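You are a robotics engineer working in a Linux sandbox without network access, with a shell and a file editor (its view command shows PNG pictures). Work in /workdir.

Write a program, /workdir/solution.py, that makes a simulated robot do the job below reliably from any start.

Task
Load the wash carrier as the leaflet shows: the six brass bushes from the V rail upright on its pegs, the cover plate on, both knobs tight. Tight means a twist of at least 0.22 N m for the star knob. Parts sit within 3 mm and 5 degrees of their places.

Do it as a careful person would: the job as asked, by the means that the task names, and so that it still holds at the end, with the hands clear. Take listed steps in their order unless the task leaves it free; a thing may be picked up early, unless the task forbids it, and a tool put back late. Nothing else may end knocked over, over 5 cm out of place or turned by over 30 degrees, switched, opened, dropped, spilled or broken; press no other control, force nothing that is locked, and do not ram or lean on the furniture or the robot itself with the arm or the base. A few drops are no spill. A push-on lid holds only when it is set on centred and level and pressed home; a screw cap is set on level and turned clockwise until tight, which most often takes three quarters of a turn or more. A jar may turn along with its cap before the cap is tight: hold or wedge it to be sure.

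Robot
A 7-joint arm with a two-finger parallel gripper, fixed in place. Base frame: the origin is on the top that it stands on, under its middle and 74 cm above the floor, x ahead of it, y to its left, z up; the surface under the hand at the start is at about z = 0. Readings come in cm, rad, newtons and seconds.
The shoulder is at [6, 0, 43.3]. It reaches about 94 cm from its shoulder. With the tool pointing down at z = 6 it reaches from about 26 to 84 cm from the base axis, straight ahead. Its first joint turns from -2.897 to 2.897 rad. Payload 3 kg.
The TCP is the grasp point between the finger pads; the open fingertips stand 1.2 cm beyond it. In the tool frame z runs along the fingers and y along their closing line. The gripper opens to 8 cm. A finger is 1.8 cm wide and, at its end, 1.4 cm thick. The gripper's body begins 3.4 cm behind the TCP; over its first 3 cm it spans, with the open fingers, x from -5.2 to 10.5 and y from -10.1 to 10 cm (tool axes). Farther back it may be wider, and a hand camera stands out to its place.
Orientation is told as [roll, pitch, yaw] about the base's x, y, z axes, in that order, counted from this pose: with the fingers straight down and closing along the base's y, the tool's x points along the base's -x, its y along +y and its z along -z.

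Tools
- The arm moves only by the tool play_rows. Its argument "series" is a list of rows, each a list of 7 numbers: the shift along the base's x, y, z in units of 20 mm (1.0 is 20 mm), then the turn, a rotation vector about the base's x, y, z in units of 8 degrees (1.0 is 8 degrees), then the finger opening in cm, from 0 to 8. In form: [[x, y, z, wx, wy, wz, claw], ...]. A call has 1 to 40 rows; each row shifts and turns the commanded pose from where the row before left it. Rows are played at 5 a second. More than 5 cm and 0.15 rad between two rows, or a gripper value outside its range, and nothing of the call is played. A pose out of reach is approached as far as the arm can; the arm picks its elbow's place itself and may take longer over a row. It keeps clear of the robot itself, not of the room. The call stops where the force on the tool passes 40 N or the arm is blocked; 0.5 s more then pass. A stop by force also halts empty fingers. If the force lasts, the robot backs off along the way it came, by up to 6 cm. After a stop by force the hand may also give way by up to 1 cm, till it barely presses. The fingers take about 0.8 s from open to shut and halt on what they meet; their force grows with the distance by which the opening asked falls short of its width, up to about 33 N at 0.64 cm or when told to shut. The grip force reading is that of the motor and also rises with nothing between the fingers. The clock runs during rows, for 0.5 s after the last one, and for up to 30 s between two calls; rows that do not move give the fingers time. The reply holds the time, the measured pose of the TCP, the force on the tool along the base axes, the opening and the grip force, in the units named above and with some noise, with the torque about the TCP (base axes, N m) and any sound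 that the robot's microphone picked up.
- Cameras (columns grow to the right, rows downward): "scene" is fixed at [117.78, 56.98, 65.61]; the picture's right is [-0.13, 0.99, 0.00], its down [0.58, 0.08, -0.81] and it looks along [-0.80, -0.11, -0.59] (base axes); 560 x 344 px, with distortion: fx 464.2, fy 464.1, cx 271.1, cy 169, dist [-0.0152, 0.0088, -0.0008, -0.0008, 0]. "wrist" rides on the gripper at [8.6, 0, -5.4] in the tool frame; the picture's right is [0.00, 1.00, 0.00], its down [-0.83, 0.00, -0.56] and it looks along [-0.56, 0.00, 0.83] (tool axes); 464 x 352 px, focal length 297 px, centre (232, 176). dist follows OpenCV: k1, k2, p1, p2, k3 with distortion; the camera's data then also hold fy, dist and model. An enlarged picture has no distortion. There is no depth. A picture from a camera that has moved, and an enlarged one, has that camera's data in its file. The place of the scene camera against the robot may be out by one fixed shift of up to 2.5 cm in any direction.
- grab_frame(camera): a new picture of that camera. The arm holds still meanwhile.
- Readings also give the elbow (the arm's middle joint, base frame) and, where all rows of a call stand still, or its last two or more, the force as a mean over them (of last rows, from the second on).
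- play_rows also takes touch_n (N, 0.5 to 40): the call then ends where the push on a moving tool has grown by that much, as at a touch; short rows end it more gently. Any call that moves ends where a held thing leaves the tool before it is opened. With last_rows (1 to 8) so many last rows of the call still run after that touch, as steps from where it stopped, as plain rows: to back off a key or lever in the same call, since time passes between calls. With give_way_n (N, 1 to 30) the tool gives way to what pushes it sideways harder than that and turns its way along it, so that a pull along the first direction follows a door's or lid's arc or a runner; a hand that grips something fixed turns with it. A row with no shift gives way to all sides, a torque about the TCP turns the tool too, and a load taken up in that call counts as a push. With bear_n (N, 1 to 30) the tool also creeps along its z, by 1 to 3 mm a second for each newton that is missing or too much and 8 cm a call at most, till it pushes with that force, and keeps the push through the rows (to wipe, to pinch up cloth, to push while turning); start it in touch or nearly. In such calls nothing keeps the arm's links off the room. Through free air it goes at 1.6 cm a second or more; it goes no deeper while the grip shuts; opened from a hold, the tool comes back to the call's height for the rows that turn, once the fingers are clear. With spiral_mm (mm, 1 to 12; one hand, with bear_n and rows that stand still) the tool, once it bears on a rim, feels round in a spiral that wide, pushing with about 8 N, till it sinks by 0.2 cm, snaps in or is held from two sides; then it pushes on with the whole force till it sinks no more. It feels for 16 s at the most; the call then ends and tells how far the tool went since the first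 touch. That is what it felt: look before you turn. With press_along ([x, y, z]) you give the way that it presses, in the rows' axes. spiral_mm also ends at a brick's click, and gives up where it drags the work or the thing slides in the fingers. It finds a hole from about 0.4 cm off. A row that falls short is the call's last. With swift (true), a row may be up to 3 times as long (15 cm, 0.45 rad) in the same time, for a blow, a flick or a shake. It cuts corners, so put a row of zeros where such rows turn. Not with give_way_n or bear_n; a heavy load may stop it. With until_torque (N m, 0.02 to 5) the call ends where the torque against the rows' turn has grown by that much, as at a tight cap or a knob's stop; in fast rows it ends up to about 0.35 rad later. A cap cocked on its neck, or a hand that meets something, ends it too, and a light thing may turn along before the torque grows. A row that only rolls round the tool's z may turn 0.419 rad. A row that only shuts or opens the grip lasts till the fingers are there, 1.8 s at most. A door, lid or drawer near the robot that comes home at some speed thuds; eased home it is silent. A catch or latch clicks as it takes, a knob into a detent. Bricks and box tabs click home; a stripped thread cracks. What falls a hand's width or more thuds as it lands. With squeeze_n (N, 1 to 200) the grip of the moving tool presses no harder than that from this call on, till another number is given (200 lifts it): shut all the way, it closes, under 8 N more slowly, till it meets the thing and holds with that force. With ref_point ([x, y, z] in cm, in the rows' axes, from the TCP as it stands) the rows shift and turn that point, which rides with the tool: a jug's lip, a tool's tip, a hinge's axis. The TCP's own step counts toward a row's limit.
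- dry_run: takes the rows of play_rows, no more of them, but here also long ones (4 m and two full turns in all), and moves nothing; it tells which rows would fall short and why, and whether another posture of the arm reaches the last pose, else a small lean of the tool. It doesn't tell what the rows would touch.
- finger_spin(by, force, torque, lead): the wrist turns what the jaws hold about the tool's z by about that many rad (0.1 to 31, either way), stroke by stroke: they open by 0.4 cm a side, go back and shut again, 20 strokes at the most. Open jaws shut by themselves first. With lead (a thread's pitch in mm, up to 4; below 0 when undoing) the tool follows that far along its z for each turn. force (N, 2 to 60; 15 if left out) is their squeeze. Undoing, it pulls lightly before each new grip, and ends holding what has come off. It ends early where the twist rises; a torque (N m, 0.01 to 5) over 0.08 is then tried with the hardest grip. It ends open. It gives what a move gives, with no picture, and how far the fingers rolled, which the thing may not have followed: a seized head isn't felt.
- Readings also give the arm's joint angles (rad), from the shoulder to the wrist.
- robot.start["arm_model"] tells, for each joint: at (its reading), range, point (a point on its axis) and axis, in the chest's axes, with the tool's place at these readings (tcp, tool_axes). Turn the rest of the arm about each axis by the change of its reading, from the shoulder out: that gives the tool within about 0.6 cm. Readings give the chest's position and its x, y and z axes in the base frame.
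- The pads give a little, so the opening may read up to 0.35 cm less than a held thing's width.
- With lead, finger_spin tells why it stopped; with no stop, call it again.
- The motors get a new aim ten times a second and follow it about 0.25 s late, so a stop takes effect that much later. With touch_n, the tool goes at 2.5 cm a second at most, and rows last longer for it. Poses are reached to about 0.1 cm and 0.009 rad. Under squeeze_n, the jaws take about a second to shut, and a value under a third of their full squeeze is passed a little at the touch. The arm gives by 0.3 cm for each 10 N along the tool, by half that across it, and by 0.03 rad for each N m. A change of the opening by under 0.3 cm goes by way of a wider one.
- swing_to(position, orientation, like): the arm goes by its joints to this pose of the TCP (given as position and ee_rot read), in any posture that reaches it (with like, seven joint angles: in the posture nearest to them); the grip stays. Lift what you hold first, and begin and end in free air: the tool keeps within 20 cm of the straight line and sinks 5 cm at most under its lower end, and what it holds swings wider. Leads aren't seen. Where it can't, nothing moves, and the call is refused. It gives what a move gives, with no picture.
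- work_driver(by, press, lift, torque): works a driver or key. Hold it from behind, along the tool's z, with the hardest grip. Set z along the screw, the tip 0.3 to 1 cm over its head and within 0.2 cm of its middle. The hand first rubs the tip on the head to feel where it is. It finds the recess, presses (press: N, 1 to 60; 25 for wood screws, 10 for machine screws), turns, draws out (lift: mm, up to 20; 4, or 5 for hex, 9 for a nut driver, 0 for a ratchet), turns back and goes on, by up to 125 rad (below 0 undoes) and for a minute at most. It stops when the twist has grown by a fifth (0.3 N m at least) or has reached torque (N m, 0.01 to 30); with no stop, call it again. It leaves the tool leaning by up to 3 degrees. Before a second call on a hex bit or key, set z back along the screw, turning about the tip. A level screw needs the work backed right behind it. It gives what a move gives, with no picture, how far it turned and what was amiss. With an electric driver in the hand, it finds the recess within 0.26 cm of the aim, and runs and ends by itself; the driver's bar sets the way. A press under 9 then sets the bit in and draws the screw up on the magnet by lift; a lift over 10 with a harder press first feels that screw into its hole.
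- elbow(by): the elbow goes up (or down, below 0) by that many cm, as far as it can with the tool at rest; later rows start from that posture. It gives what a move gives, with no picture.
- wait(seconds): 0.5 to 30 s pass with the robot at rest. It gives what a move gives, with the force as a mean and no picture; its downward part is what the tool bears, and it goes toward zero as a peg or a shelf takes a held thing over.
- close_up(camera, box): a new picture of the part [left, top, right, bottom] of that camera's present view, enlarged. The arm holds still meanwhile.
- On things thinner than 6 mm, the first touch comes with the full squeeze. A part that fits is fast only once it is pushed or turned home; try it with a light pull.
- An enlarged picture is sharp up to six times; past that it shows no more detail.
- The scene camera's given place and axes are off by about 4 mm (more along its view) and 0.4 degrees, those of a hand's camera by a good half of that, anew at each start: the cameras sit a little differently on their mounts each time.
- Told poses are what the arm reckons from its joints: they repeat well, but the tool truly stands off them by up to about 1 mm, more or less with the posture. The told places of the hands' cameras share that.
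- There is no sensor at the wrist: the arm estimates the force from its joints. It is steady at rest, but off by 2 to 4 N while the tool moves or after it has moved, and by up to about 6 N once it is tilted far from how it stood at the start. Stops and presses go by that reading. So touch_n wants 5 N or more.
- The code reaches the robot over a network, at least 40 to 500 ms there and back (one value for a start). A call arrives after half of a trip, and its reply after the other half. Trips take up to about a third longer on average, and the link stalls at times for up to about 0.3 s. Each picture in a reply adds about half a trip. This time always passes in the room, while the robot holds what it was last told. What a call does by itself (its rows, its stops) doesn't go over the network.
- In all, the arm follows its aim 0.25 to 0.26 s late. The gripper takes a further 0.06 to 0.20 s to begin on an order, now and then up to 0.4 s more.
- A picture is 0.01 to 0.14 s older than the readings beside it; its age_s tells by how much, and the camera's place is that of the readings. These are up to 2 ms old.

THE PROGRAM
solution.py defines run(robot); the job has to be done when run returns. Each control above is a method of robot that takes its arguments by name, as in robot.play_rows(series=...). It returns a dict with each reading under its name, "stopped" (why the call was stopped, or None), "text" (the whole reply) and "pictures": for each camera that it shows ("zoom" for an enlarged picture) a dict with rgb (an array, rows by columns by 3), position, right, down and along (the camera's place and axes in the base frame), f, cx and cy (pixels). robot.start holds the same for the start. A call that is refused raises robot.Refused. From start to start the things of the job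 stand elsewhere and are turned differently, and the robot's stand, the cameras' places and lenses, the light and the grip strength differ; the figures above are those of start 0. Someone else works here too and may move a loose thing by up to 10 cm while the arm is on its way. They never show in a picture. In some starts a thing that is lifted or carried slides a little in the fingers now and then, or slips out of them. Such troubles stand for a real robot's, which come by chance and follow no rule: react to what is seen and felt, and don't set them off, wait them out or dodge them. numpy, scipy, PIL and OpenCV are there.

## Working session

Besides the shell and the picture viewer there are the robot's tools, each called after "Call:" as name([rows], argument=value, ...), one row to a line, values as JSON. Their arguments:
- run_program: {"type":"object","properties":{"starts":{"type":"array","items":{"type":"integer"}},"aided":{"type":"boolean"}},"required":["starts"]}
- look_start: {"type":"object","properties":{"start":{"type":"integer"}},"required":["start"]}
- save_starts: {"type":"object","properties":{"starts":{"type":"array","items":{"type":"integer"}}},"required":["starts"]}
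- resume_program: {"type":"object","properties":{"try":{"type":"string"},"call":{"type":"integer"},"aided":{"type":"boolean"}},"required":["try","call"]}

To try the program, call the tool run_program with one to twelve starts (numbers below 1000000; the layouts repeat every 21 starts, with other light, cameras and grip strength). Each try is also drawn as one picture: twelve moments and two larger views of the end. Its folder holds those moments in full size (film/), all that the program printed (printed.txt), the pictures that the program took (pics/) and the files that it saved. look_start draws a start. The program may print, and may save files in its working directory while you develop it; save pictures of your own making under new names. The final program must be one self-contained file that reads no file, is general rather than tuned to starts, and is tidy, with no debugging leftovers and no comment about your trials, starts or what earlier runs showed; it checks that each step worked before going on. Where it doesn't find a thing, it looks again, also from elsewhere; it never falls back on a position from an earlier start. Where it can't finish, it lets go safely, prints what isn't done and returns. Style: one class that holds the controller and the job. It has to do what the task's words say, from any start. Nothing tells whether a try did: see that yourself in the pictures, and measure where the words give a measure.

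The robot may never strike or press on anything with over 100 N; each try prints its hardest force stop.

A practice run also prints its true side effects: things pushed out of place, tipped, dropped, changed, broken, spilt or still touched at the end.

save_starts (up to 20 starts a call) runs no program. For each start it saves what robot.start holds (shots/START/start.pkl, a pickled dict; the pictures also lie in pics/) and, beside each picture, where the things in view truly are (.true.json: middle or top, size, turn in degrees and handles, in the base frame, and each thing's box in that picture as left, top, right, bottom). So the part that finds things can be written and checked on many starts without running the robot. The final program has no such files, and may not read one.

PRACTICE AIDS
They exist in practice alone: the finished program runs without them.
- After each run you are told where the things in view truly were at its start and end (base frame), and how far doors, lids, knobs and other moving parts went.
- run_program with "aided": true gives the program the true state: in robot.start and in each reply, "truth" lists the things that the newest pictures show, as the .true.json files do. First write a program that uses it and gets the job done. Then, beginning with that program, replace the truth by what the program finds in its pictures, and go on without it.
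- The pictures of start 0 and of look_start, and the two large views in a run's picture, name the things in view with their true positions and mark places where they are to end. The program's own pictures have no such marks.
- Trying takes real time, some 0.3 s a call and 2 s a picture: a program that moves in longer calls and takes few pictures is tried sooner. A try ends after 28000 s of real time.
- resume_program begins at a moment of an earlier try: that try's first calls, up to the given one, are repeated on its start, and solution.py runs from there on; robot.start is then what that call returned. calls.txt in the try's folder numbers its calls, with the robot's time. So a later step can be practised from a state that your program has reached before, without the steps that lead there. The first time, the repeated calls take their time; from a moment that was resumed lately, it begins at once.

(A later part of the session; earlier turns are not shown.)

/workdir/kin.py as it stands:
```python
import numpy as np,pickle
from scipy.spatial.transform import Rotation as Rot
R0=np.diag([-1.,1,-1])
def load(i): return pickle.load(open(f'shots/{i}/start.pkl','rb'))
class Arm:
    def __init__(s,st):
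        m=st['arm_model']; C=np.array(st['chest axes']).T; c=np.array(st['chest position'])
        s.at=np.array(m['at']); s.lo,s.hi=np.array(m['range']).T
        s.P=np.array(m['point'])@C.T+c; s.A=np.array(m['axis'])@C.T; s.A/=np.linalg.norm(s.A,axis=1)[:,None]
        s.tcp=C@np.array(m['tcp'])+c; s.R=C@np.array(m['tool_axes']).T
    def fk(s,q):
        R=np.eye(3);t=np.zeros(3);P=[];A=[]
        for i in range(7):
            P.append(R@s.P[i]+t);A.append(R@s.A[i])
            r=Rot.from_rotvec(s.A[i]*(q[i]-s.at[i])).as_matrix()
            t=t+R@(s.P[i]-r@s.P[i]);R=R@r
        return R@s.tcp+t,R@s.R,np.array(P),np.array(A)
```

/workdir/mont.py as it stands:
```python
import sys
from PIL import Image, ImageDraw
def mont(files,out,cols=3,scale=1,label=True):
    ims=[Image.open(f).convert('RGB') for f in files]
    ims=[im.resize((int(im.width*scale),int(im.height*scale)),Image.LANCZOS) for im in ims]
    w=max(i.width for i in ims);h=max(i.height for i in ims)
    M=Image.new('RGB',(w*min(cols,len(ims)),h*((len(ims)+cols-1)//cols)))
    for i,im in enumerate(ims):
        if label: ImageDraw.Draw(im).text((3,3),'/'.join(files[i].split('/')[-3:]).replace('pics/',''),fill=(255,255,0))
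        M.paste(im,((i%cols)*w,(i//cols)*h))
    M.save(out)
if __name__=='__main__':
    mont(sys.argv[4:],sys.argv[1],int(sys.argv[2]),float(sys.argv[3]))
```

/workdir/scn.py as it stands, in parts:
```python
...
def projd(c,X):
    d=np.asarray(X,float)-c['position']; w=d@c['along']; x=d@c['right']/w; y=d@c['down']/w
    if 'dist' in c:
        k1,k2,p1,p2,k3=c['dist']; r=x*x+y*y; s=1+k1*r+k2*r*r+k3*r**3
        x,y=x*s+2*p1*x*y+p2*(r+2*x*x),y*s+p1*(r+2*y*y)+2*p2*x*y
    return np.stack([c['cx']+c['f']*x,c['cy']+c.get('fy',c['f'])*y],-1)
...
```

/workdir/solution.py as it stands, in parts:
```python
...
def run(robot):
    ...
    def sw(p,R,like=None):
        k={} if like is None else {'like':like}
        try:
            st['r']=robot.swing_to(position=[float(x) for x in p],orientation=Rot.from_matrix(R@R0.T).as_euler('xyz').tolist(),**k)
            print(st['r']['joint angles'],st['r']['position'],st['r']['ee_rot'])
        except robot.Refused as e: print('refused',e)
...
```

View /workdir/tmp/m.png

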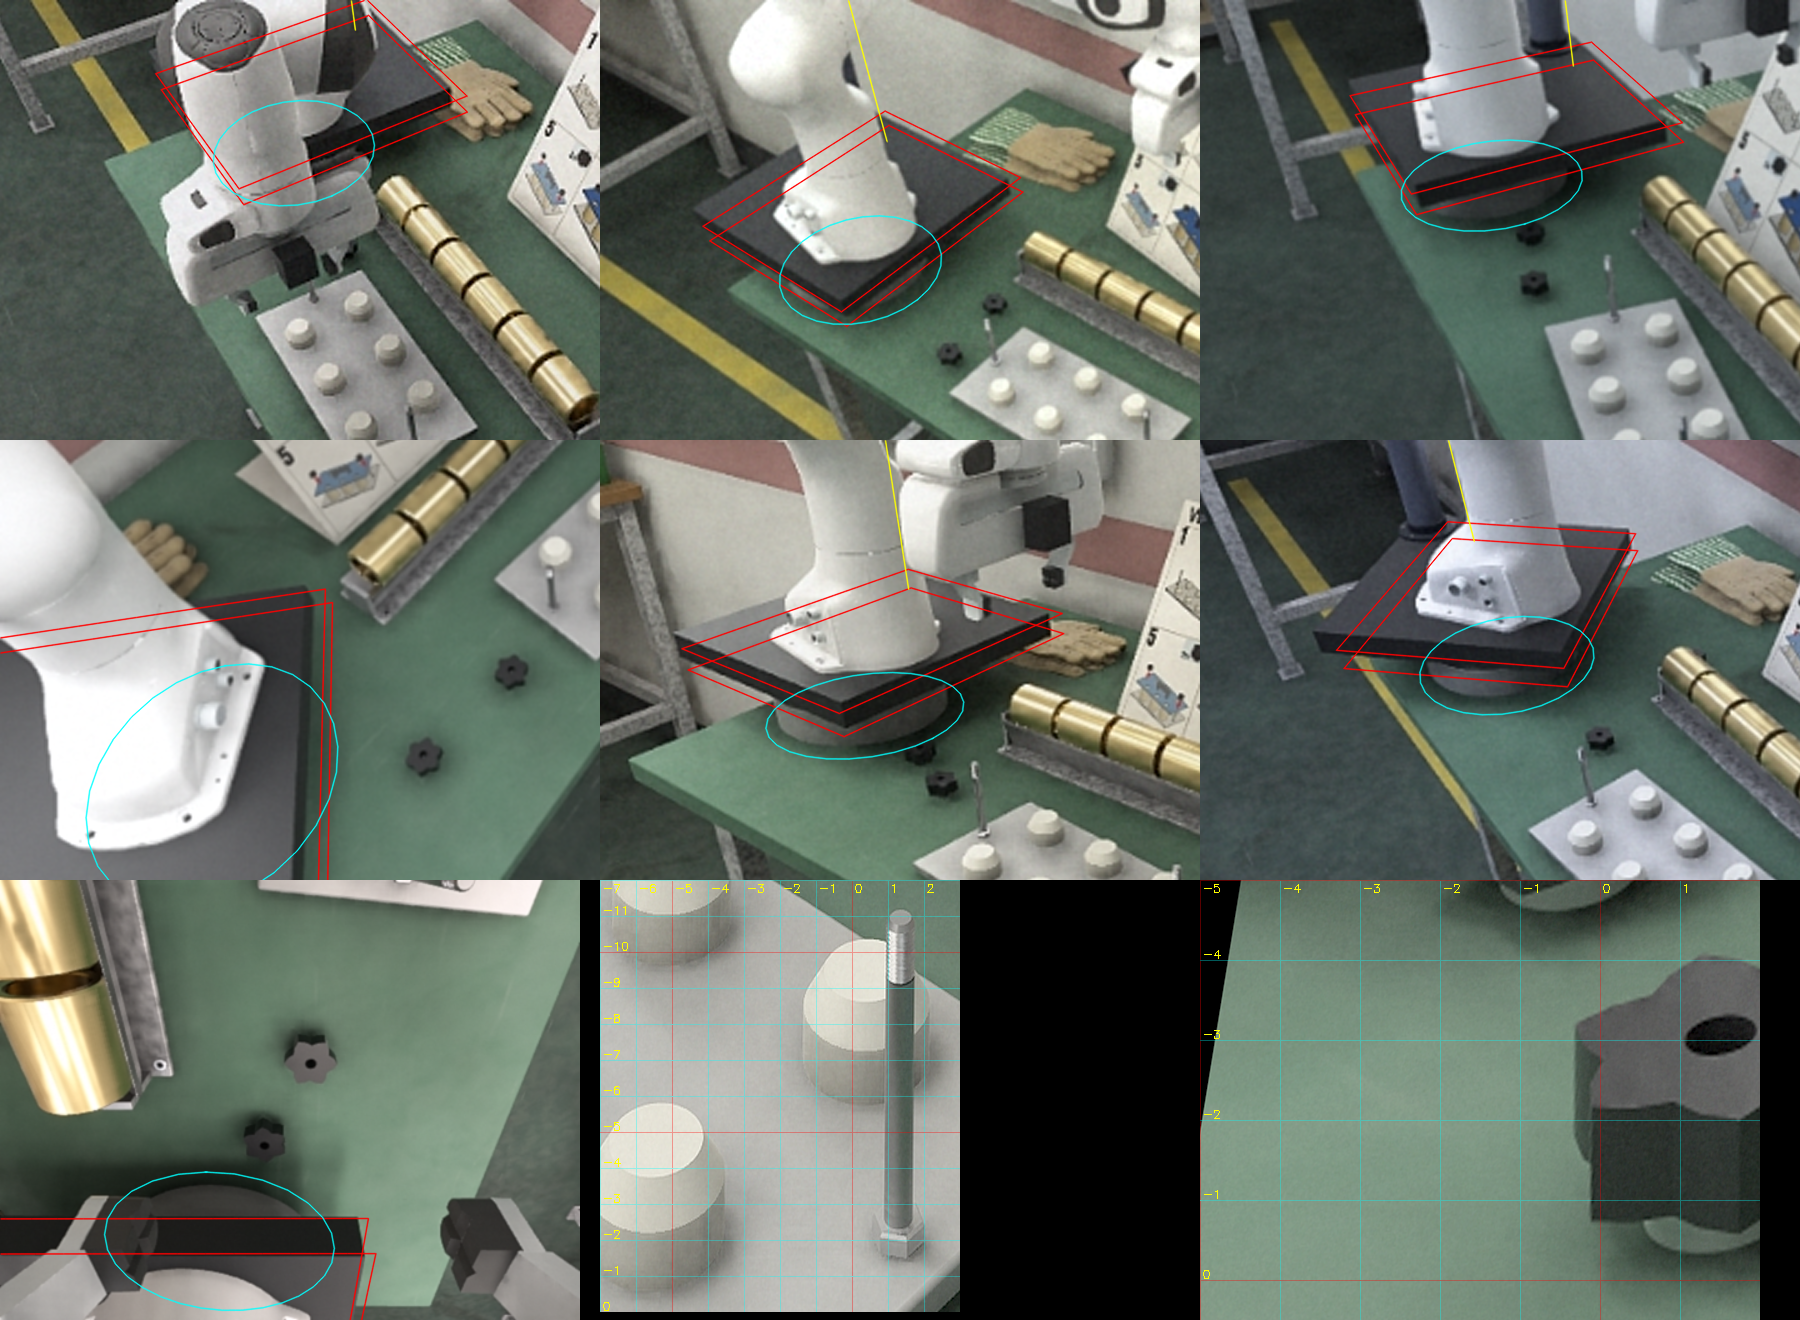

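```bash
cd /workdir
mkdir -p src; cat > src/00_head.py <<'E'
"""Loads the wash carrier: six bushes upright on its pegs, the cover plate on, both star knobs tight.

Lengths are in cm and angles in rad. A pose is a 4 x 4 matrix in the robot's base frame.
"""
import cv2
import numpy as np
from scipy import ndimage
from scipy.optimize import least_squares
from scipy.spatial.transform import Rotation

UP = np.array([0.0, 0.0, 1.0])
TOOL_DOWN = np.diag([-1.0, 1.0, -1.0])
DEG = np.pi / 180

BUSH_RADIUS, BUSH_BORE, BUSH_LENGTH, BUSH_PITCH = 2.67, 2.08, 6.7, 7.6
RAIL_AXIS_HEIGHT, RAIL_HALF_LENGTH = 5.95, 24.2
CARRIER_HALF, CARRIER_TOP = (15.5, 8.0), 1.2
PEGS = np.array([[x, y] for y in (4.3, -4.3) for x in (-8.6, 0.0, 8.6)])
PEG_TOP, PEG_TOP_RADIUS, PEG_RADIUS = 3.6, 1.35, 2.0
STUDS = np.array([[-13.9, 0.0], [13.9, 0.0]])
STUD_TOP, STUD_RADIUS, THREAD_PITCH_MM = 10.3, 0.4, 1.25
COVER_HALF, COVER_THICKNESS, COVER_HOLE, STUD_HOLE = (15.5, 7.3), 0.5, 1.45, 0.47
COVER_SEAT = CARRIER_TOP + BUSH_LENGTH
HANDLE_HALF, HANDLE_TOP = (4.8, 0.8), 4.4
KNOB_RADIUS, KNOB_HEIGHT = 1.75, 2.2
LEAFLET_HALF_WIDTH, LEAFLET_LENGTH, LEAFLET_LEAN = 21.0, 30.6, 30 * DEG


def turn(axis, angle):
    """The rotation matrix for an angle about an axis."""
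    return Rotation.from_rotvec(unit(axis) * angle).as_matrix()


def unit(vector):
    vector = np.asarray(vector, float)
    return vector / np.linalg.norm(vector, axis=-1, keepdims=True)


def pose(position=(0, 0, 0), rotation=np.eye(3)):
    result = np.eye(4)
    result[:3, :3], result[:3, 3] = rotation, position
    return result


def flat(x, y, yaw, z=0.0):
    """The pose of something that stands level."""
    return pose((x, y, z), turn(UP, yaw))


def tool_pose(position, heading, lean=0.0, roll=0.0):
    """A tool pose: fingers leaning toward `heading`, the camera behind them, rolled about that direction."""
    return pose(position, turn(UP, heading) @ turn((1, 0, 0), roll) @ turn((0, 1, 0), -lean) @ TOOL_DOWN)


def shifted(frame, by):
    return pose(frame[:3, 3] + by, frame[:3, :3])


def place(frame, points):
    """Points given in a frame, in the axes that the frame is given in."""
    return np.asarray(points, float) @ frame[:3, :3].T + frame[:3, 3]


def inverse(frame):
    return pose(-frame[:3, :3].T @ frame[:3, 3], frame[:3, :3].T)


def yaw_of(frame):
    return np.arctan2(frame[1, 0], frame[0, 0])


def wrap(angle, period=2 * np.pi):
    return (angle + period / 2) % period - period / 2


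def between(start, end, share):
    """The pose at a share of the straight way between two poses."""
    way = Rotation.from_matrix(end[:3, :3] @ start[:3, :3].T).as_rotvec()
    return pose(start[:3, 3] + share * (end[:3, 3] - start[:3, 3]),
                Rotation.from_rotvec(way * share).as_matrix() @ start[:3, :3])


def apart(start, end):
    """The distance and the angle between two poses."""
    return (np.linalg.norm(end[:3, 3] - start[:3, 3]),
            Rotation.from_matrix(end[:3, :3] @ start[:3, :3].T).magnitude())


def shell(low, high, step=0.7):
    """Points on the surface of a box."""
    axes = [np.linspace(a, b, max(2, int(np.ceil((b - a) / step)) + 1)) for a, b in zip(low, high)]
    grid = np.stack(np.meshgrid(*axes, indexing='ij'), -1).reshape(-1, 3)
    return grid[(np.isclose(grid, low) | np.isclose(grid, high)).any(1)]


def ring(radius, z=0.0, count=24, centre=(0, 0)):
    angles = np.arange(count) * 2 * np.pi / count
    return np.c_[centre[0] + radius * np.cos(angles), centre[1] + radius * np.sin(angles), np.full(count, z)]


def block(frame, low, high):
    """A box as a solid: its pose, its half sizes and the radius that rounds its outline."""
    low, high = np.array(low, float), np.array(high, float)
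    return frame @ pose((low + high) / 2), (high - low) / 2, 0.0


def post(frame, centre, radius, bottom, top):
    """A cylinder along a frame's z as a solid."""
    return frame @ pose((*centre, (bottom + top) / 2)), np.array([0, 0, (top - bottom) / 2]), radius


def distance_to(solids, points):
    """The distance of each point from the nearest solid; below zero inside one."""
    nearest = np.full(points.shape[:-1], 99.0, np.float32)
    points = points.astype(np.float32)
    for frame, half, radius in solids:
        frame = frame.astype(np.float32)
        beyond = np.abs((points - frame[:3, 3]) @ frame[:3, :3]) - half.astype(np.float32)
        x, y, z = beyond[..., 0], beyond[..., 1], beyond[..., 2]
        side = np.hypot(np.maximum(x, 0), np.maximum(y, 0)) + np.minimum(np.maximum(x, y), 0) - np.float32(radius)
        nearest = np.minimum(nearest, np.hypot(np.maximum(side, 0), np.maximum(z, 0))
                             + np.minimum(np.maximum(side, z), 0))
    return nearest


E
cat > src/10_arm.py <<'E'
class CarrierLoader:
    """The controller and the job."""

    def __init__(self, robot):
        self.robot = robot
        self.load_arm_model(robot.start)
        self.note(robot.start)
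        self.opening = 8.0
        self.load = np.zeros((0, 3))
        self.carrier = self.rail = self.cover = self.leaflet = None
        self.bushes = []
        self.knobs = []
        self.filled = []
        self.tight = []
        self.cover_on = False
        self.setup_vision(robot.start)

    # ------------------------------------------------------------------ the arm's model

    def load_arm_model(self, start):
        model = start['arm_model']
        chest = pose(start['chest position'], np.array(start['chest axes']).T)
        self.model_angles = np.array(model['at'])
        self.low, self.high = np.array(model['range']).T
        self.joint_points = place(chest, model['point'])
        self.joint_axes = unit(np.array(model['axis']) @ chest[:3, :3].T)
        self.model_tool = chest @ pose(model['tcp'], Rotation.from_matrix(np.array(model['tool_axes']).T).as_matrix())
        self.shoulder = self.joint_points[0]
        camera = pose((9.4, 0, -6.8), turn((0, 1, 0), -34 * DEG))
        self.hand_body = np.vstack([
            shell((-1.9, -10.1, -5.0), (1.9, 10.1, -3.4)), shell((-2.8, -10.2, -11.5), (2.8, 10.2, -6.5), 1.5),
            shell((-5.3, -2.2, -8.3), (-2.9, 2.2, -4.4)), place(camera, shell((-1.3,) * 3, (1.3,) * 3)),
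            np.linspace((3, 0, -9), (8, 0, -7), 6), shell((-4.3, -9.3, -15.5), (4.3, 0, -11.5), 2.0),
            ring(4.6, -11.4, 16)])

    def chain(self, postures):
        """For each posture: the tool's pose, a point on each joint's axis, and the axes."""
        count = len(postures)
        rotation, offset = np.tile(np.eye(3), (count, 1, 1)), np.zeros((count, 3))
        points, axes = np.empty((count, 7, 3)), np.empty((count, 7, 3))
        for joint, (point, axis) in enumerate(zip(self.joint_points, self.joint_axes)):
            points[:, joint], axes[:, joint] = rotation @ point + offset, rotation @ axis
            angle = (postures[:, joint] - self.model_angles[joint])[:, None, None]
            cross = np.cross(np.eye(3), axis)
            rotation = rotation @ (np.eye(3) + np.sin(angle) * cross + (1 - np.cos(angle)) * (cross @ cross))
            offset = points[:, joint] - rotation @ point
        moved = np.tile(np.eye(4), (count, 1, 1))
        moved[:, :3, :3], moved[:, :3, 3] = rotation, offset
        return moved @ self.model_tool, points, axes

    def solve(self, targets, seeds, rounds=40, relax=True):
        """Postures for the target poses, each found from its seed, and which of them get there."""
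        postures = np.array(seeds, float)
        middle, half = (self.high + self.low) / 2, (self.high - self.low) / 2
        for step in range(rounds + 1):
            tools, points, axes = self.chain(postures)
            error = np.c_[(targets[:, :3, 3] - tools[:, :3, 3]) / 30,
                          Rotation.from_matrix(targets[:, :3, :3] @ tools[:, :3, :3].transpose(0, 2, 1)).as_rotvec()]
            if step == rounds:
                return postures, np.abs(error).max(1) < 1e-3
            rates = np.concatenate([np.cross(axes, tools[:, None, :3, 3] - points) / 30, axes], 2)
            spread = rates @ np.linalg.inv(rates.transpose(0, 2, 1) @ rates + 2e-3 * np.eye(6))
            change = (spread @ error[..., None])[..., 0]
            if relax and step < rounds - 8:
                wish = -np.sign(postures - middle) * np.maximum(np.abs(postures - middle) - (half - 0.45), 0)
                wish[:, 2] -= 0.15 * postures[:, 2]
                change += wish - (spread @ (rates.transpose(0, 2, 1) @ wish[..., None]))[..., 0]
            change *= np.minimum(1, 0.4 / (np.abs(change).max(1, keepdims=True) + 1e-9))
            postures = np.clip(postures + change, self.low + 0.03, self.high - 0.03)

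    def seeds(self, target):
        """Some postures from which to look for a way to reach a pose."""
        offset = target[:3, 3] - self.shoulder
        bearing = np.arctan2(offset[1], offset[0])
        twist = wrap(bearing - np.arctan2(-target[0, 1], target[1, 1]) + 0.8) - 0.8
        reach = np.clip((np.hypot(*offset[:2]) - 30) / 50, 0, 1)
        plain = np.array([bearing, 0.2 + reach, 0, 2.6 - 1.6 * reach, 0, 0.6, twist])
        found = [self.joints, plain]
        for side in (-1, 1):
            for roll in (1.3, 2.4):
                seed = plain + side * np.array([-0.3, 0, 0.3, 0, roll, 0, 0])
                seed[6] = wrap(twist - side * roll + 0.8) - 0.8
                found.append(seed)
        return np.clip(found, self.low + 0.2, self.high - 0.2)

    # ------------------------------------------------------------------ clearances

    def solids(self, without=()):
        """All that the hand has to keep clear of, but for the things named."""
        base = pose()
        found = [block(base, (-22, -13.5, 7), (15, 23.5, 10)), post(base, (0, 0), 11.5, 0, 7),
                 post(base, self.shoulder[:2], 8.0, 10, 50), post(base, (-18, 16), 5, 10, 110),
                 block(base, (-10, -10, 10), (8, 10, 20))]
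        if 'table' not in without:
            found.append(block(base, (-200, -200, -50), (200, 200, 0)))
        if self.rail is not None:
            found += [block(self.rail, (-RAIL_HALF_LENGTH, -4, 0), (RAIL_HALF_LENGTH, 4, 1.0)),
                      block(self.rail, (-RAIL_HALF_LENGTH, -2.35, 0), (RAIL_HALF_LENGTH, 2.35, 4.2))]
            found += [block(self.rail, (end - 0.3, -2, 0), (end + 0.3, 2, 4.55)) for end in (-23.9, 23.9)]
        if self.leaflet is not None:
            board = self.leaflet @ pose(rotation=turn((1, 0, 0), -LEAFLET_LEAN))
            found.append(block(board, (-LEAFLET_HALF_WIDTH, 0, 0), (LEAFLET_HALF_WIDTH, 4, LEAFLET_LENGTH)))
            found.append(block(self.leaflet, (-LEAFLET_HALF_WIDTH, 9, 0), (LEAFLET_HALF_WIDTH, 19.5, 15)))
        if self.carrier is not None and 'carrier' not in without:
            found.append(block(self.carrier, (*np.negative(CARRIER_HALF), 0), (*CARRIER_HALF, CARRIER_TOP)))
            found += [post(self.carrier, peg, PEG_RADIUS, 0, PEG_TOP) for peg in PEGS]
            found += [post(self.carrier, PEGS[peg], BUSH_RADIUS, 0, COVER_SEAT) for peg in self.filled]
            if 'studs' not in without:
                found += [post(self.carrier, stud, STUD_RADIUS + 0.2, 0, STUD_TOP) for stud in STUDS]
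            found += [post(self.carrier, STUDS[stud], KNOB_RADIUS, COVER_SEAT, STUD_TOP + 0.4) for stud in self.tight]
        if self.cover is not None:
            if 'plate' not in without:
                found.append(block(self.cover, (*np.negative(COVER_HALF), 0), (*COVER_HALF, COVER_THICKNESS)))
            if 'handle' not in without:
                found.append(block(self.cover, (*np.negative(HANDLE_HALF), 0), (*HANDLE_HALF, HANDLE_TOP)))
        found += [post(bush, (0, 0), BUSH_RADIUS, -BUSH_LENGTH / 2, BUSH_LENGTH / 2) for bush in self.bushes]
        found += [post(knob, (0, 0), KNOB_RADIUS, 0, KNOB_HEIGHT) for knob in self.knobs]
        return found

    @staticmethod
    def fingers(opening):
        half = opening / 2
        one = np.vstack([shell((-0.95, half, -0.6), (0.95, half + 1.45, 1.2), 0.5),
                         shell((-1.0, half + 0.8, -1.6), (1.0, half + 2.0, -0.6)),
                         shell((-1.05, half + 1.2, -3.4), (1.05, half + 2.6, -1.9))])
        return np.vstack([one, one * (1, -1, 1)])

    def room(self, tools, points, solids):
        """For each tool pose, the least distance between points that ride with the tool and the solids."""
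        tools = np.asarray(tools)
        reach = np.linalg.norm(points, axis=1).max() + 4
        near = [solid for solid in solids if distance_to([solid], tools[:, :3, 3]).min() < reach]
        return np.concatenate([
            distance_to(near, points @ part[:, :3, :3].transpose(0, 2, 1) + part[:, None, :3, 3]).min(1)
            for part in np.array_split(tools, len(tools) // 50 + 1)])

    def arm_room(self, postures, solids):
        """For each posture, the least distance between the arm's links and the solids or the upper arm."""
        tools, points, axes = self.chain(postures)
        elbow, wrist, tcp, along = points[:, 3], points[:, 4], tools[:, :3, 3], tools[:, :3, 2]
        balls = np.stack([elbow, (elbow + wrist) / 2, wrist, wrist + 5 * axes[:, 5], wrist - 5 * axes[:, 5],
                          tcp - 15 * along, tcp - 20 * along, tcp - 25 * along], 1)
        radii = np.array([8, 6.5, 6, 5, 5, 4.6, 4.8, 4.8])
        outer = (distance_to(solids, balls) - radii).min(1)
        upper = self.shoulder + np.linspace(0, 0.7, 5)[:, None, None] * (points[:, 2] - self.shoulder)
        inner = np.linalg.norm(balls[None, :, 2:] - upper[:, :, None], axis=3) - radii[2:] - 6.5
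        return np.minimum(outer, inner.min((0, 2)))

    def strain(self, postures):
        """A cost for postures near the joints' ends, near full stretch or with the elbow far to the side."""
        margin = np.minimum(postures - self.low, self.high - postures)
        return (12 * (np.maximum(0.35 - margin, 0) ** 2).sum(1) + 0.4 * postures[:, 2] ** 2
                + 3 * np.maximum(0.9 - postures[:, 3], 0))

    # ------------------------------------------------------------------ planning

    def plans(self, options, opening, without=(), load=None, least=0.15, keep=60):
        """The options that the arm can carry out, the best first.

        An option is a dict with its 'cost' and its 'poses': the first is where the arm swings to, the others follow
        in straight lines. Each plan gains 'posture' (at the first pose) and 'room'.
        """
        if not options:
            return []
        solids, all_solids = self.solids(without), self.solids()
        ways = np.array([[between(a, b, share) for a, b in zip(option['poses'], option['poses'][1:])
                          for share in (0.0, 0.45, 0.75)] + [option['poses'][-1]] for option in options])
        count, length = ways.shape[:2]
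        tips = self.fingers(opening) if load is None else np.vstack([self.fingers(opening), load])
        tip_room = self.room(ways.reshape(-1, 4, 4), tips, solids).reshape(count, length).min(1)
        body_room = self.room(ways[:, -1], self.hand_body, all_solids)
        good = np.flatnonzero(np.minimum(tip_room, body_room) > least)
        if len(good):
            body_room[good] = self.room(ways[good].reshape(-1, 4, 4), self.hand_body,
                                        all_solids).reshape(-1, length).min(1)
        room = np.minimum(tip_room, body_room)
        costs = (np.array([option['cost'] for option in options]) + 4 * np.maximum(0.8 - tip_room, 0)
                 + 3 * np.maximum(1.2 - body_room, 0))
        order = [index for index in np.argsort(costs) if room[index] > least]
        found = []
        for first in range(0, len(order), keep):
            batch = order[first:first + keep]
            seeds = np.array([self.seeds(ways[index, -1]) for index in batch])
            owner = np.repeat(batch, seeds.shape[1])
            postures, reached = self.solve(ways[owner, -1], seeds.reshape(-1, 7))
            owner, postures = owner[reached], postures[reached]
            strain = np.zeros(len(owner))
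            for step in range(length - 1, -1, -1):
                if not len(owner):
                    break
                postures, reached = self.solve(ways[owner, step], postures, 10, relax=False)
                clear = self.arm_room(postures, all_solids)
                strain = np.maximum(strain, self.strain(postures) + 0.7 * np.maximum(4 - clear, 0))
                reached &= clear > 1.0
                owner, postures, strain = owner[reached], postures[reached], strain[reached]
            total = costs[owner] + strain + 0.25 * np.linalg.norm(postures - self.joints, axis=1)
            for index in set(owner):
                best = np.flatnonzero(owner == index)[total[owner == index].argmin()]
                found.append({**options[index], 'posture': postures[best], 'room': room[index], 'cost': total[best]})
            if found and (first + keep >= len(order) or min(plan['cost'] for plan in found) < costs[order[first + keep]] + 1):
                break
        return sorted(found, key=lambda plan: plan['cost'])

    def swing_is_clear(self, start, end, solids, points):
        """Whether the arm can go from one posture to another by its joints."""
        postures = np.linspace(start, end, int(np.abs(end - start).max() / 0.06) + 4)
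        tools = self.chain(postures)[0]
        ends = tools[[0, -1], :3, 3]
        line = np.linspace(*ends, 30)
        if (np.linalg.norm(tools[:, None, :3, 3] - line, axis=2).min(1).max() > 17
                or tools[:, 2, 3].min() < ends[:, 2].min() - 4):
            return False
        for room, wanted in ((self.arm_room(postures, solids), 2.0), (self.room(tools, points, solids), 2.5)):
            if room.min() < min(wanted, room[0] - 0.2, room[-1] - 0.2):
                return False
        return True

    def route(self, goal):
        """The postures by way of which the arm gets to a posture, or None."""
        solids = self.solids()
        points = np.vstack([self.hand_body[::3], self.fingers(self.opening)[::3], self.load])
        if self.swing_is_clear(self.joints, goal, solids, points):
            return [goal]
        ends = np.array([self.joints, goal])
        stops = []
        for posture, tool in zip([*ends, ends.mean(0)], self.chain(np.vstack([ends, ends.mean(0)]))[0]):
            outward = unit((tool[:3, 3] - self.shoulder) * (1, 1, 0))
            radius = np.hypot(*(tool[:3, 3] - self.shoulder)[:2])
            for rise in (0, 6, 13, 22):
                target = shifted(tool, UP * rise + outward * np.clip(50 - radius, -rise, rise))
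                stop, reached = self.solve(target[None], posture[None], 20, relax=False)
                if reached[0] and self.arm_room(stop, solids)[0] > 2:
                    stops.append(stop[0])
            stops.append(np.array([np.arctan2(outward[1], outward[0]), -0.1, 0, 2.2, 0, 1.0, posture[6]]))
        nodes = [self.joints, goal, *stops]
        queue, done = [(0.0, [0])], set()
        while queue:
            queue.sort(key=lambda item: item[0] + np.abs(nodes[item[1][-1]] - goal).max())
            cost, way = queue.pop(0)
            last = way[-1]
            if last in done or (len(way) > 1 and not self.swing_is_clear(nodes[way[-2]], nodes[last], solids, points)):
                continue
            if last == 1:
                return [nodes[index] for index in way[1:]]
            done.add(last)
            queue += [(cost + 0.6 + np.abs(nodes[last] - node).max(), way + [index])
                      for index, node in enumerate(nodes) if index not in done]
        return None

    # ------------------------------------------------------------------ moving

    def note(self, reply):
        """Takes over the readings of a reply."""
        self.reply = reply
        self.tool = pose(reply['position'], Rotation.from_euler('xyz', reply['ee_rot']).as_matrix() @ TOOL_DOWN)
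        self.joints = np.array(reply['joint angles'])
        self.gap = reply['finger_gap']
        self.force = np.array(reply['wrist_force'])
        self.stopped = reply['stopped']

    def swing(self, goal):
        """Swings to a posture through free air; tells whether the arm got there."""
        for stop in self.route(goal) or []:
            target = self.chain(stop[None])[0][0]
            angles = Rotation.from_matrix(target[:3, :3] @ TOOL_DOWN).as_euler('xyz')
            try:
                self.note(self.robot.swing_to(position=target[:3, 3].tolist(), orientation=angles.tolist(),
                                              like=stop.tolist()))
            except self.robot.Refused:
                return False
            if self.stopped:
                return False
        distance, angle = apart(self.tool, self.chain(goal[None])[0][0])
        return distance < 1.0 and angle < 0.05

    def rows(self, poses, speed=10.0, spin=0.55, start=None):
        """Rows that lead through poses in straight lines, at a speed in cm/s and a rate of turn in rad/s."""
        rows, last = [], self.tool if start is None else start
        for target in poses:
            distance, angle = apart(last, target)
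            count = int(np.ceil(5 * max(distance / speed, angle / spin, 0.01)))
            shift = (target[:3, 3] - last[:3, 3]) / 2
            twist = Rotation.from_matrix(target[:3, :3] @ last[:3, :3].T).as_rotvec() / (8 * DEG)
            shares = np.r_[0.4, np.ones(count - 1), 0.6] if count > 1 else np.ones(1)
            rows += [[*(shift * share).tolist(), *(twist * share).tolist(), self.opening]
                     for share in shares / shares.sum()]
            last = target
        return rows

    def play(self, rows, **options):
        """Plays rows; tells whether all of them ran."""
        for first in range(0, len(rows), 40):
            self.note(self.robot.play_rows(series=rows[first:first + 40], **options))
            if self.stopped:
                return False
        return True

    def move(self, *poses, speed=10.0, spin=0.55, **options):
        """Moves in straight lines; tells whether the tool got to the last pose."""
        ran = self.play(self.rows(poses, speed, spin), **options)
        distance, angle = apart(self.tool, poses[-1])
        return ran and distance < 0.5 and angle < 0.04

    def grip(self, opening, **options):
        self.opening = float(opening)
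        self.play([[0.0] * 6 + [self.opening]], **options)

    def go(self, plans, tries=6):
        """Swings to the first plan's start from which the robot agrees to do the rest; gives that plan or None."""
        holding = len(self.load) > 0
        for plan in plans[:tries]:
            if self.swing(plan['posture']):
                rest = self.rows(plan['poses'][1:], 25.0, 1.5)
                if len(plan['poses']) == 1 or 'would fall short' not in self.robot.dry_run(series=rest[:40])['text']:
                    return plan
            if holding and self.stopped:
                break
        return None

E
```

```text
(no output)
```

```bash
cd /workdir; cat > src/dev_job1.py <<'E'
    # ------------------------------------------------------------------ dev
    def setup_vision(self, start):
        self.log = []
        T = start.get('truth')
        self.from_truth(T)

    def from_truth(self, T):
        bs = [t for t in T if t['name'] == 'brass bush']
        if self.rail is None:
            c = np.array([b['centre'] for b in bs]); d = c[-1] - c[0]; yaw = np.arctan2(d[1], d[0])
            self.rail = flat(*c.mean(0)[:2], yaw)
            self.bushes = [self.rail @ pose((k * 7.6 - 19, 0, 5.95), turn((0, 1, 0), np.pi / 2)) for k in range(6)]
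        for t in T:
            if t['name'] == 'wash carrier':
                y = t['yaw'] * DEG; y = yaw_of(self.rail) + wrap(y - yaw_of(self.rail), np.pi)
                self.carrier = flat(*t['centre'][:2], y)
            if t['name'] == 'blue cover plate': self.cover = flat(*t['centre'][:2], t['yaw'] * DEG)
            if t['name'] == 'leaflet': self.leaflet = flat(*t['centre'][:2], t['yaw'] * DEG) @ pose((0, -9.65, 0))
        self.knobs = [flat(*t['centre'][:2], t['yaw'] * DEG) for t in T if t['name'] == 'star knob']
        if self.leaflet is None: self.leaflet = self.rail @ pose((0, 7, 0))

    def say(self, what):
        r = self.reply
        print(f"{r['time']:6.1f} {what}: p={r['position']} rot={r['ee_rot']} f={r['wrist_force']} gap={r['finger_gap']} grip={r['grip_force']} q={np.round(self.joints,2).tolist()} {r['stopped'] or ''}",
              *[k for k in r if k not in ('stopped','text','time','position','ee_rot','wrist_force','moment','finger_gap','grip_force','joint angles','elbow','chest position','chest axes','truth','pictures') and not k.startswith('joints allow')])

    def snap(self, name, cam='wrist'):
        r = self.robot.grab_frame(camera=cam)
        print('   truth', name, [(t['name'][:7], t['centre'], t['yaw'], t['tilt']) for t in r['truth'] if t['name'] == 'brass bush' and t['centre'][2] != 5.9])

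    def pick_options(self, bush):
        options = []
        for sign in (1, -1):
            axis = bush[:3, 2] * sign
            heading = np.arctan2(-axis[1], -axis[0])
            for lean in (30, 26, 22, 18):
                for roll in (0, -7, 7, -14, 14):
                    grasp = tool_pose(bush[:3, 3] + axis * 1.65 + UP * (0.15 + abs(roll) * 0.01), heading, lean * DEG, roll * DEG) @ pose((0, 0, -0.3))
                    options.append({'cost': (30 - lean) * 0.12 + abs(roll) * 0.04, 'poses': [shifted(grasp, UP * 9), grasp], 'axis': axis, 'lean': lean, 'roll': roll})
        return options

    def spots(self):
        u, v = np.meshgrid(np.arange(-36, 40, 3.0), np.arange(-26, -5, 3.0))
        pts = place(self.rail, np.c_[u.ravel(), v.ravel(), np.full(u.size, 0.5)])
        free = distance_to(self.solids(('table',)), pts)
        r = np.hypot(*(pts - self.shoulder)[:, :2].T)
        pts = pts[(free > 5.0) & (r > 24) & (r < 74)]
        return pts[:, :2]

    def stage_options(self, held):
        options = []
        for spot in self.spots():
            for heading in np.arange(0, 360, 22.5) * DEG:
                down = flat(*spot, 0, BUSH_LENGTH / 2) @ inverse(held)
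                down = flat(*spot, heading - np.arctan2(-down[0, 1], down[1, 1]), BUSH_LENGTH / 2) @ inverse(held)
                again = tool_pose((*spot, BUSH_LENGTH - 1.2), heading)
                options.append({'cost': 0.03 * np.linalg.norm(spot - self.carrier[:2, 3]), 'spot': spot, 'heading': heading,
                                'poses': [shifted(down, UP * 10), down, again, shifted(again, UP * 10)]})
        return options

    def bush_points(self, held):
        return place(held, np.vstack([ring(BUSH_RADIUS, z) for z in (-3.35, -1.1, 1.1, 3.35)]))

    def one_bush(self, peg):
        import time
        bush = self.bushes.pop()
        t = time.time(); plans = self.plans(self.pick_options(bush), 8.0)
        print('pick', time.time() - t, [(p['lean'], p['roll'], round(p['room'], 2), round(p['cost'], 2)) for p in plans[:4]])
        self.bushes.append(bush); plan = self.go(plans); self.bushes.pop()
        print(np.round(plan['posture'], 2)); self.say('pre'); self.snap('pre')
        self.move(plan['poses'][1], speed=8); self.say('down')
        self.grip(0); self.say('shut')
        side = unit(np.cross(UP, plan['axis']))
        held = inverse(self.tool) @ pose(bush[:3, 3], np.c_[side, np.cross(plan['axis'], side), plan['axis']])
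        self.load = self.bush_points(held)
        self.move(plan['poses'][0], speed=8); self.say('lift'); self.snap('lift')
        t = time.time(); plans = self.plans(self.stage_options(held), 7.5)
        print('stage', time.time() - t, [(p['spot'].round(), round(p['heading'] / DEG), round(p['room'], 2), round(p['cost'], 2)) for p in plans[:4]])
        plan = self.go(plans); print(np.round(plan['posture'], 2)); self.say('above'); self.snap('above')
        _, down, again, up = plan['poses']
        self.move(shifted(down, UP * 0.9), speed=8); self.say('near')
        self.move(shifted(down, -UP * 0.3), speed=1.2, touch_n=8); self.say('touch')
        self.grip(7.5); self.load = np.zeros((0, 3)); self.say('open')
        self.move(again); self.say('again'); self.snap('again')
        self.grip(0); self.say('shut')
        held = inverse(self.tool) @ flat(*plan['spot'], 0, BUSH_LENGTH / 2)
        self.load = self.bush_points(held)
        self.move(up); self.say('up')
        target = place(self.carrier, (*PEGS[peg], COVER_SEAT - 1.2))
        options = [{'cost': 0, 'poses': [tool_pose(target + UP * 11, yaw_of(self.carrier) + k * np.pi / 4), tool_pose(target, yaw_of(self.carrier) + k * np.pi / 4)]} for k in range(8)]
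        plan = self.go(self.plans(options, 6.6)); self.say('over peg'); self.snap('over')
        end = plan['poses'][1]
        self.move(shifted(end, UP * 3), speed=8)
        self.move(shifted(end, -UP * 0.2), speed=2, touch_n=9); self.say('seated')
        self.grip(6.6); self.load = np.zeros((0, 3)); self.filled.append(peg)
        self.move(shifted(end, UP * 8)); self.say('clear'); self.grip(8); self.snap('done')

    def work(self):
        for peg in range(6):
            self.one_bush(peg)


def run(robot):
    CarrierLoader(robot).work()
E
cat > fake.py <<'E'
import numpy as np,json,pickle,sys
from scipy.spatial.transform import Rotation as Rot
class Fake:
    class Refused(Exception): pass
    def __init__(s,i,S):
        s.S=S; s.start=pickle.load(open(f'shots/{i}/start.pkl','rb')); s.start['truth']=json.load(open(f'shots/{i}/pics/000_scene.true.json'))['things']
        s.r={k:v for k,v in s.start.items() if k not in('arm_model',)}; s.m=None
    def set(s,q):
        T=s.m.chain(np.array([q]))[0][0]; s.r=dict(s.r); s.r['joint angles']=list(q); s.r['position']=T[:3,3].round(2).tolist(); s.r['ee_rot']=Rot.from_matrix(T[:3,:3]@s.S.TOOL_DOWN).as_euler('xyz').round(4).tolist(); return s.r
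    def swing_to(s,position,orientation,like): s.nsw=getattr(s,'nsw',0)+1; return s.set(like)
    def play_rows(s,series,**k):
        q=np.array(s.r['joint angles']); T=s.m.chain(q[None])[0][0]
        for r in series:
            T=s.S.pose(T[:3,3]+2*np.array(r[:3]),Rot.from_rotvec(np.radians(8*np.array(r[3:6]))).as_matrix()@T[:3,:3])
            q=s.m.solve(T[None],q[None],5,relax=False)[0][0]
        return s.set(q)
    def dry_run(s,series): return {'text':'ok'}
    def grab_frame(s,camera): return s.r
E
cat src/00_head.py src/10_arm.py src/dev_job1.py > solution.py; cat > tmp/t.py <<'E'
import sys; sys.path.insert(0,'.')
import solution as S, fake
for i in map(int,sys.argv[1:]):
    print('=====',i)
    f=fake.Fake(i,S); m=S.CarrierLoader(f); f.m=m
    m.say=lambda w:None; m.snap=lambda w:None
    try: m.work()
    except Exception as e: print('FAIL',repr(e))
    print(f.nsw)
E
time python3 tmp/t.py 12 | sed 's/np.float[0-9]*//g;s/array//g'
```

```text
===== 12
pick 0.22973060607910156 [(30, 0, (1.77), (0.91)), (30, 7, (1.43), (1.17)), (30, -7, (1.49), (1.21)), (26, 0, (1.78), (1.37))]
[ 0.07  0.95  0.    1.29  0.03  1.42 -3.09]
stage 5.230741739273071 [(([ 72., -15.]), 68, (1.41), (1.28)), (([ 72., -12.]), 68, (2.53), (1.29)), (([ 72., -12.]), 90, (1.83), (1.62)), (([ 75., -12.]), 90, (1.7), (1.8))]
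[ 0.28  1.14 -0.4   1.22 -0.58  1.36 -0.88]
pick 0.23390555381774902 [(30, 0, (1.26), (0.66)), (30, 7, (1.17), (1.0)), (30, -7, (1.17), (1.04)), (26, 0, (1.78), (1.12))]
[-0.04  0.72  0.13  1.72 -0.05  1.22 -3.03]
stage 5.292202949523926 [(([ 72., -15.]), 68, (1.41), (1.29)), (([ 72., -12.]), 68, (2.53), (1.3)), (([ 75., -12.]), 90, (1.7), (1.45)), (([ 72., -12.]), 90, (1.83), (1.61))]
[ 0.28  1.14 -0.4   1.22 -0.58  1.36 -0.88]
pick 0.2280566692352295 [(30, 0, (1.61), (0.58)), (30, 7, (1.49), (0.84)), (30, -7, (1.49), (0.89)), (26, 0, (1.78), (1.05))]
[-0.07  0.55  0.16  2.05 -0.05  1.07 -3.02]
stage 4.964588165283203 [(([ 72., -15.]), 68, (1.41), (1.33)), (([ 72., -12.]), 68, (2.53), (1.34)), (([ 75., -12.]), 90, (1.7), (1.47)), (([ 72., -12.]), 90, (1.83), (1.62))]
[ 0.28  1.14 -0.4   1.22 -0.58  1.36 -0.88]
pick 0.24621367454528809 [(30, 0, (1.61), (0.26)), (30, 7, (1.49), (0.52)), (30, -7, (1.49), (0.57)), (26, 0, (1.78), (0.73))]
[-0.07  0.4   0.16  2.33 -0.02  0.94 -3.03]
stage 5.341001272201538 [(([ 75., -12.]), 90, (1.7), (1.5)), (([ 30., -15.]), 225, (1.47), (1.78)), (([ 27., -18.]), 225, (1.47), (1.86)), (([75., -9.]), 112, (1.63), (1.9))]
[ 0.47  1.09 -0.58  1.46 -0.66  0.96 -0.97]
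pick 0.3106245994567871 [(30, 0, (1.61), (0.35)), (30, 7, (1.49), (0.6)), (30, -7, (1.49), (0.66)), (26, 0, (1.78), (0.82))]
[ 0.03  0.26  0.09  2.58  0.05  0.83 -3.06]
stage 3.809983491897583 [(([ 75., -12.]), 90, (1.7), (1.54)), (([ 30., -15.]), 225, (1.47), (1.79)), (([ 27., -18.]), 225, (1.47), (1.87)), (([75., -9.]), 112, (1.63), (1.92))]
[ 0.47  1.09 -0.58  1.46 -0.66  0.96 -0.97]
pick 0.23570990562438965 [(30, 0, (1.61), (0.73)), (30, 7, (1.49), (0.93)), (30, -7, (1.49), (1.08)), (30, 14, (1.23), (1.12))]
[-0.01  0.13  0.16  2.81  0.09  0.72 -3.07]
stage 5.618892192840576 [(([ 75., -12.]), 90, (1.7), (1.59)), (([ 30., -15.]), 225, (1.47), (1.78)), (([ 27., -18.]), 225, (1.47), (1.86)), (([75., -9.]), 112, (1.63), (1.96))]
[ 0.47  1.09 -0.58  1.46 -0.66  0.96 -0.97]
29
real	0m38.728s
user	0m38.257s
sys	0m0.478s
```

Call:
run_program(starts=[12], aided=true)

```text
start 12: the program ran to its end; ended at 251 s after 167 calls; force stops 0; side effects: none; picture: runs/006_start12/film.png
truly, at the start (base frame, cm): wash carrier middle [51.1, -15.1, 5.2], turned -5.0 degrees; brass bush middle [29.0, 5.0, 5.9], turned 90.0 degrees; brass bush middle [36.6, 5.0, 5.9], turned 90.0 degrees; brass bush middle [44.2, 5.0, 5.9], turned 90.0 degrees; brass bush middle [51.8, 5.0, 5.9], turned 90.0 degrees; brass bush middle [59.4, 5.0, 5.9], turned 90.0 degrees; brass bush middle [67.0, 5.0, 5.9], turned 90.0 degrees; blue cover plate middle [87.2, -6.6, 2.2], turned 104.0 degrees; star knob middle [25.6, -9.2, 1.1], turned -151.0 degrees; star knob middle [17.9, -5.6, 1.1], turned 4.0 degrees; leaflet middle [52.5, 23.5, 13.3], turned -3.0 degrees
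truly, at the end (base frame, cm): wash carrier middle [51.1, -15.1, 5.2], turned -5.0 degrees; brass bush middle [59.2, -20.2, 4.8], turned -140.0 degrees; brass bush middle [50.7, -19.4, 4.8], turned -140.0 degrees; brass bush middle [42.1, -18.6, 4.8], turned -95.0 degrees; brass bush middle [59.9, -11.5, 4.8], turned -50.0 degrees; brass bush middle [51.5, -10.8, 4.8], turned -140.0 degrees; brass bush middle [42.9, -10.0, 4.8], turned -140.0 degrees; blue cover plate middle [87.2, -6.6, 2.2], turned 104.0 degrees; star knob middle [25.6, -9.2, 1.1], turned -151.0 degrees; star knob middle [17.9, -5.6, 1.1], turned 4.0 degrees; leaflet middle [52.5, 23.5, 13.3], turned -3.0 degrees
[-0.002, 1.054, 1.572] f=[-2.5, -2.3, -3.2] gap=5.28 grip=29.0 q=[0.42, 1.3, -0.53, 1.29, -0.64, 0.96, -0.91] 
 232.7 touch: p=[75.05, -11.65, 5.11] rot=[0.0, 1.047, 1.572] f=[-1.6, -0.9, -1.1] gap=5.28 grip=29.0 q=[0.41, 1.32, -0.53, 1.26, -0.64, 0.96, -0.9] stopped in row 7: the force on the tool changed by as much as was asked; the commanded pose now lies on the row's line, as far along as the tool got stopped in row 7
 233.6 open: p=[75.06, -11.66, 5.13] rot=[0.0, 1.047, 1.572] f=[-0.8, -1.1, 2.6] gap=7.49 grip=0.1 q=[0.4, 1.32, -0.53, 1.26, -0.64, 0.96, -0.9]  mean force
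 236.3 again: p=[74.87, -11.94, 5.58] rot=[-0.002, -0.003, 1.573] f=[0.8, 0.4, -0.2] gap=7.49 grip=0.0 q=[-0.28, 1.05, 0.13, 1.45, -0.18, 0.65, -1.64] 
   truth again [('brass b', [75.0, -12.1, 3.4], -90.0, 0), ('brass b', [50.7, -19.4, 4.8], -140.0, 0), ('brass b', [42.1, -18.6, 4.8], -95.0, 0), ('brass b', [59.9, -11.5, 4.8], -50.0, 0), ('brass b', [51.5, -10.8, 4.8], -140.0, 0), ('brass b', [42.9, -10.0, 4.8], -140.0, 0)]
 237.9 shut: p=[74.9, -11.98, 5.6] rot=[-0.003, -0.003, 1.573] f=[-0.9, 1.5, 3.5] gap=5.28 grip=28.9 q=[-0.29, 1.05, 0.13, 1.45, -0.18, 0.65, -1.64]  mean force
 239.6 up: p=[74.94, -11.96, 15.36] rot=[0.002, -0.005, 1.573] f=[0.2, -0.2, -6.1] gap=5.28 grip=29.1 q=[-0.31, 0.84, 0.16, 1.55, -0.17, 0.76, -1.65] 
 242.6 over peg: p=[59.28, -20.21, 17.71] rot=[-0.004, 0.003, 0.7] f=[-0.5, -1.1, -5.7] gap=5.28 grip=29.2 q=[-0.35, 0.48, -0.01, 2.14, 0.0, 0.52, -1.06] 
   truth over [('brass b', [59.2, -20.3, 15.5], -140.0, 0), ('brass b', [50.7, -19.4, 4.8], -140.0, 0), ('brass b', [42.1, -18.6, 4.8], -95.0, 0), ('brass b', [59.9, -11.5, 4.8], -50.0, 0), ('brass b', [51.5, -10.8, 4.8], -140.0, 0), ('brass b', [42.9, -10.0, 4.8], -140.0, 0)]
 247.3 seated: p=[59.35, -20.14, 6.99] rot=[0.007, 0.002, 0.701] f=[0.0, -1.2, -3.7] gap=5.31 grip=29.0 q=[-0.36, 0.74, 0.0, 2.05, 0.0, 0.36, -1.07] stopped in row 10: the force on the tool changed by as much as was asked; the commanded pose now lies on the row's line, as far along as the tool got stopped in row 10
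 249.8 clear: p=[59.33, -20.18, 14.69] rot=[-0.003, 0.002, 0.702] f=[0.3, -1.0, 0.4] gap=6.6 grip=0.1 q=[-0.36, 0.55, 0.0, 2.13, -0.0, 0.46, -1.06] 
   truth done [('brass b', [59.2, -20.2, 4.8], -140.0, 0), ('brass b', [50.7, -19.4, 4.8], -140.0, 0), ('brass b', [42.1, -18.6, 4.8], -95.0, 0), ('brass b', [59.9, -11.5, 4.8], -50.0, 0), ('brass b', [51.5, -10.8, 4.8], -140.0, 0), ('brass b', [42.9, -10.0, 4.8], -140.0, 0)]
```

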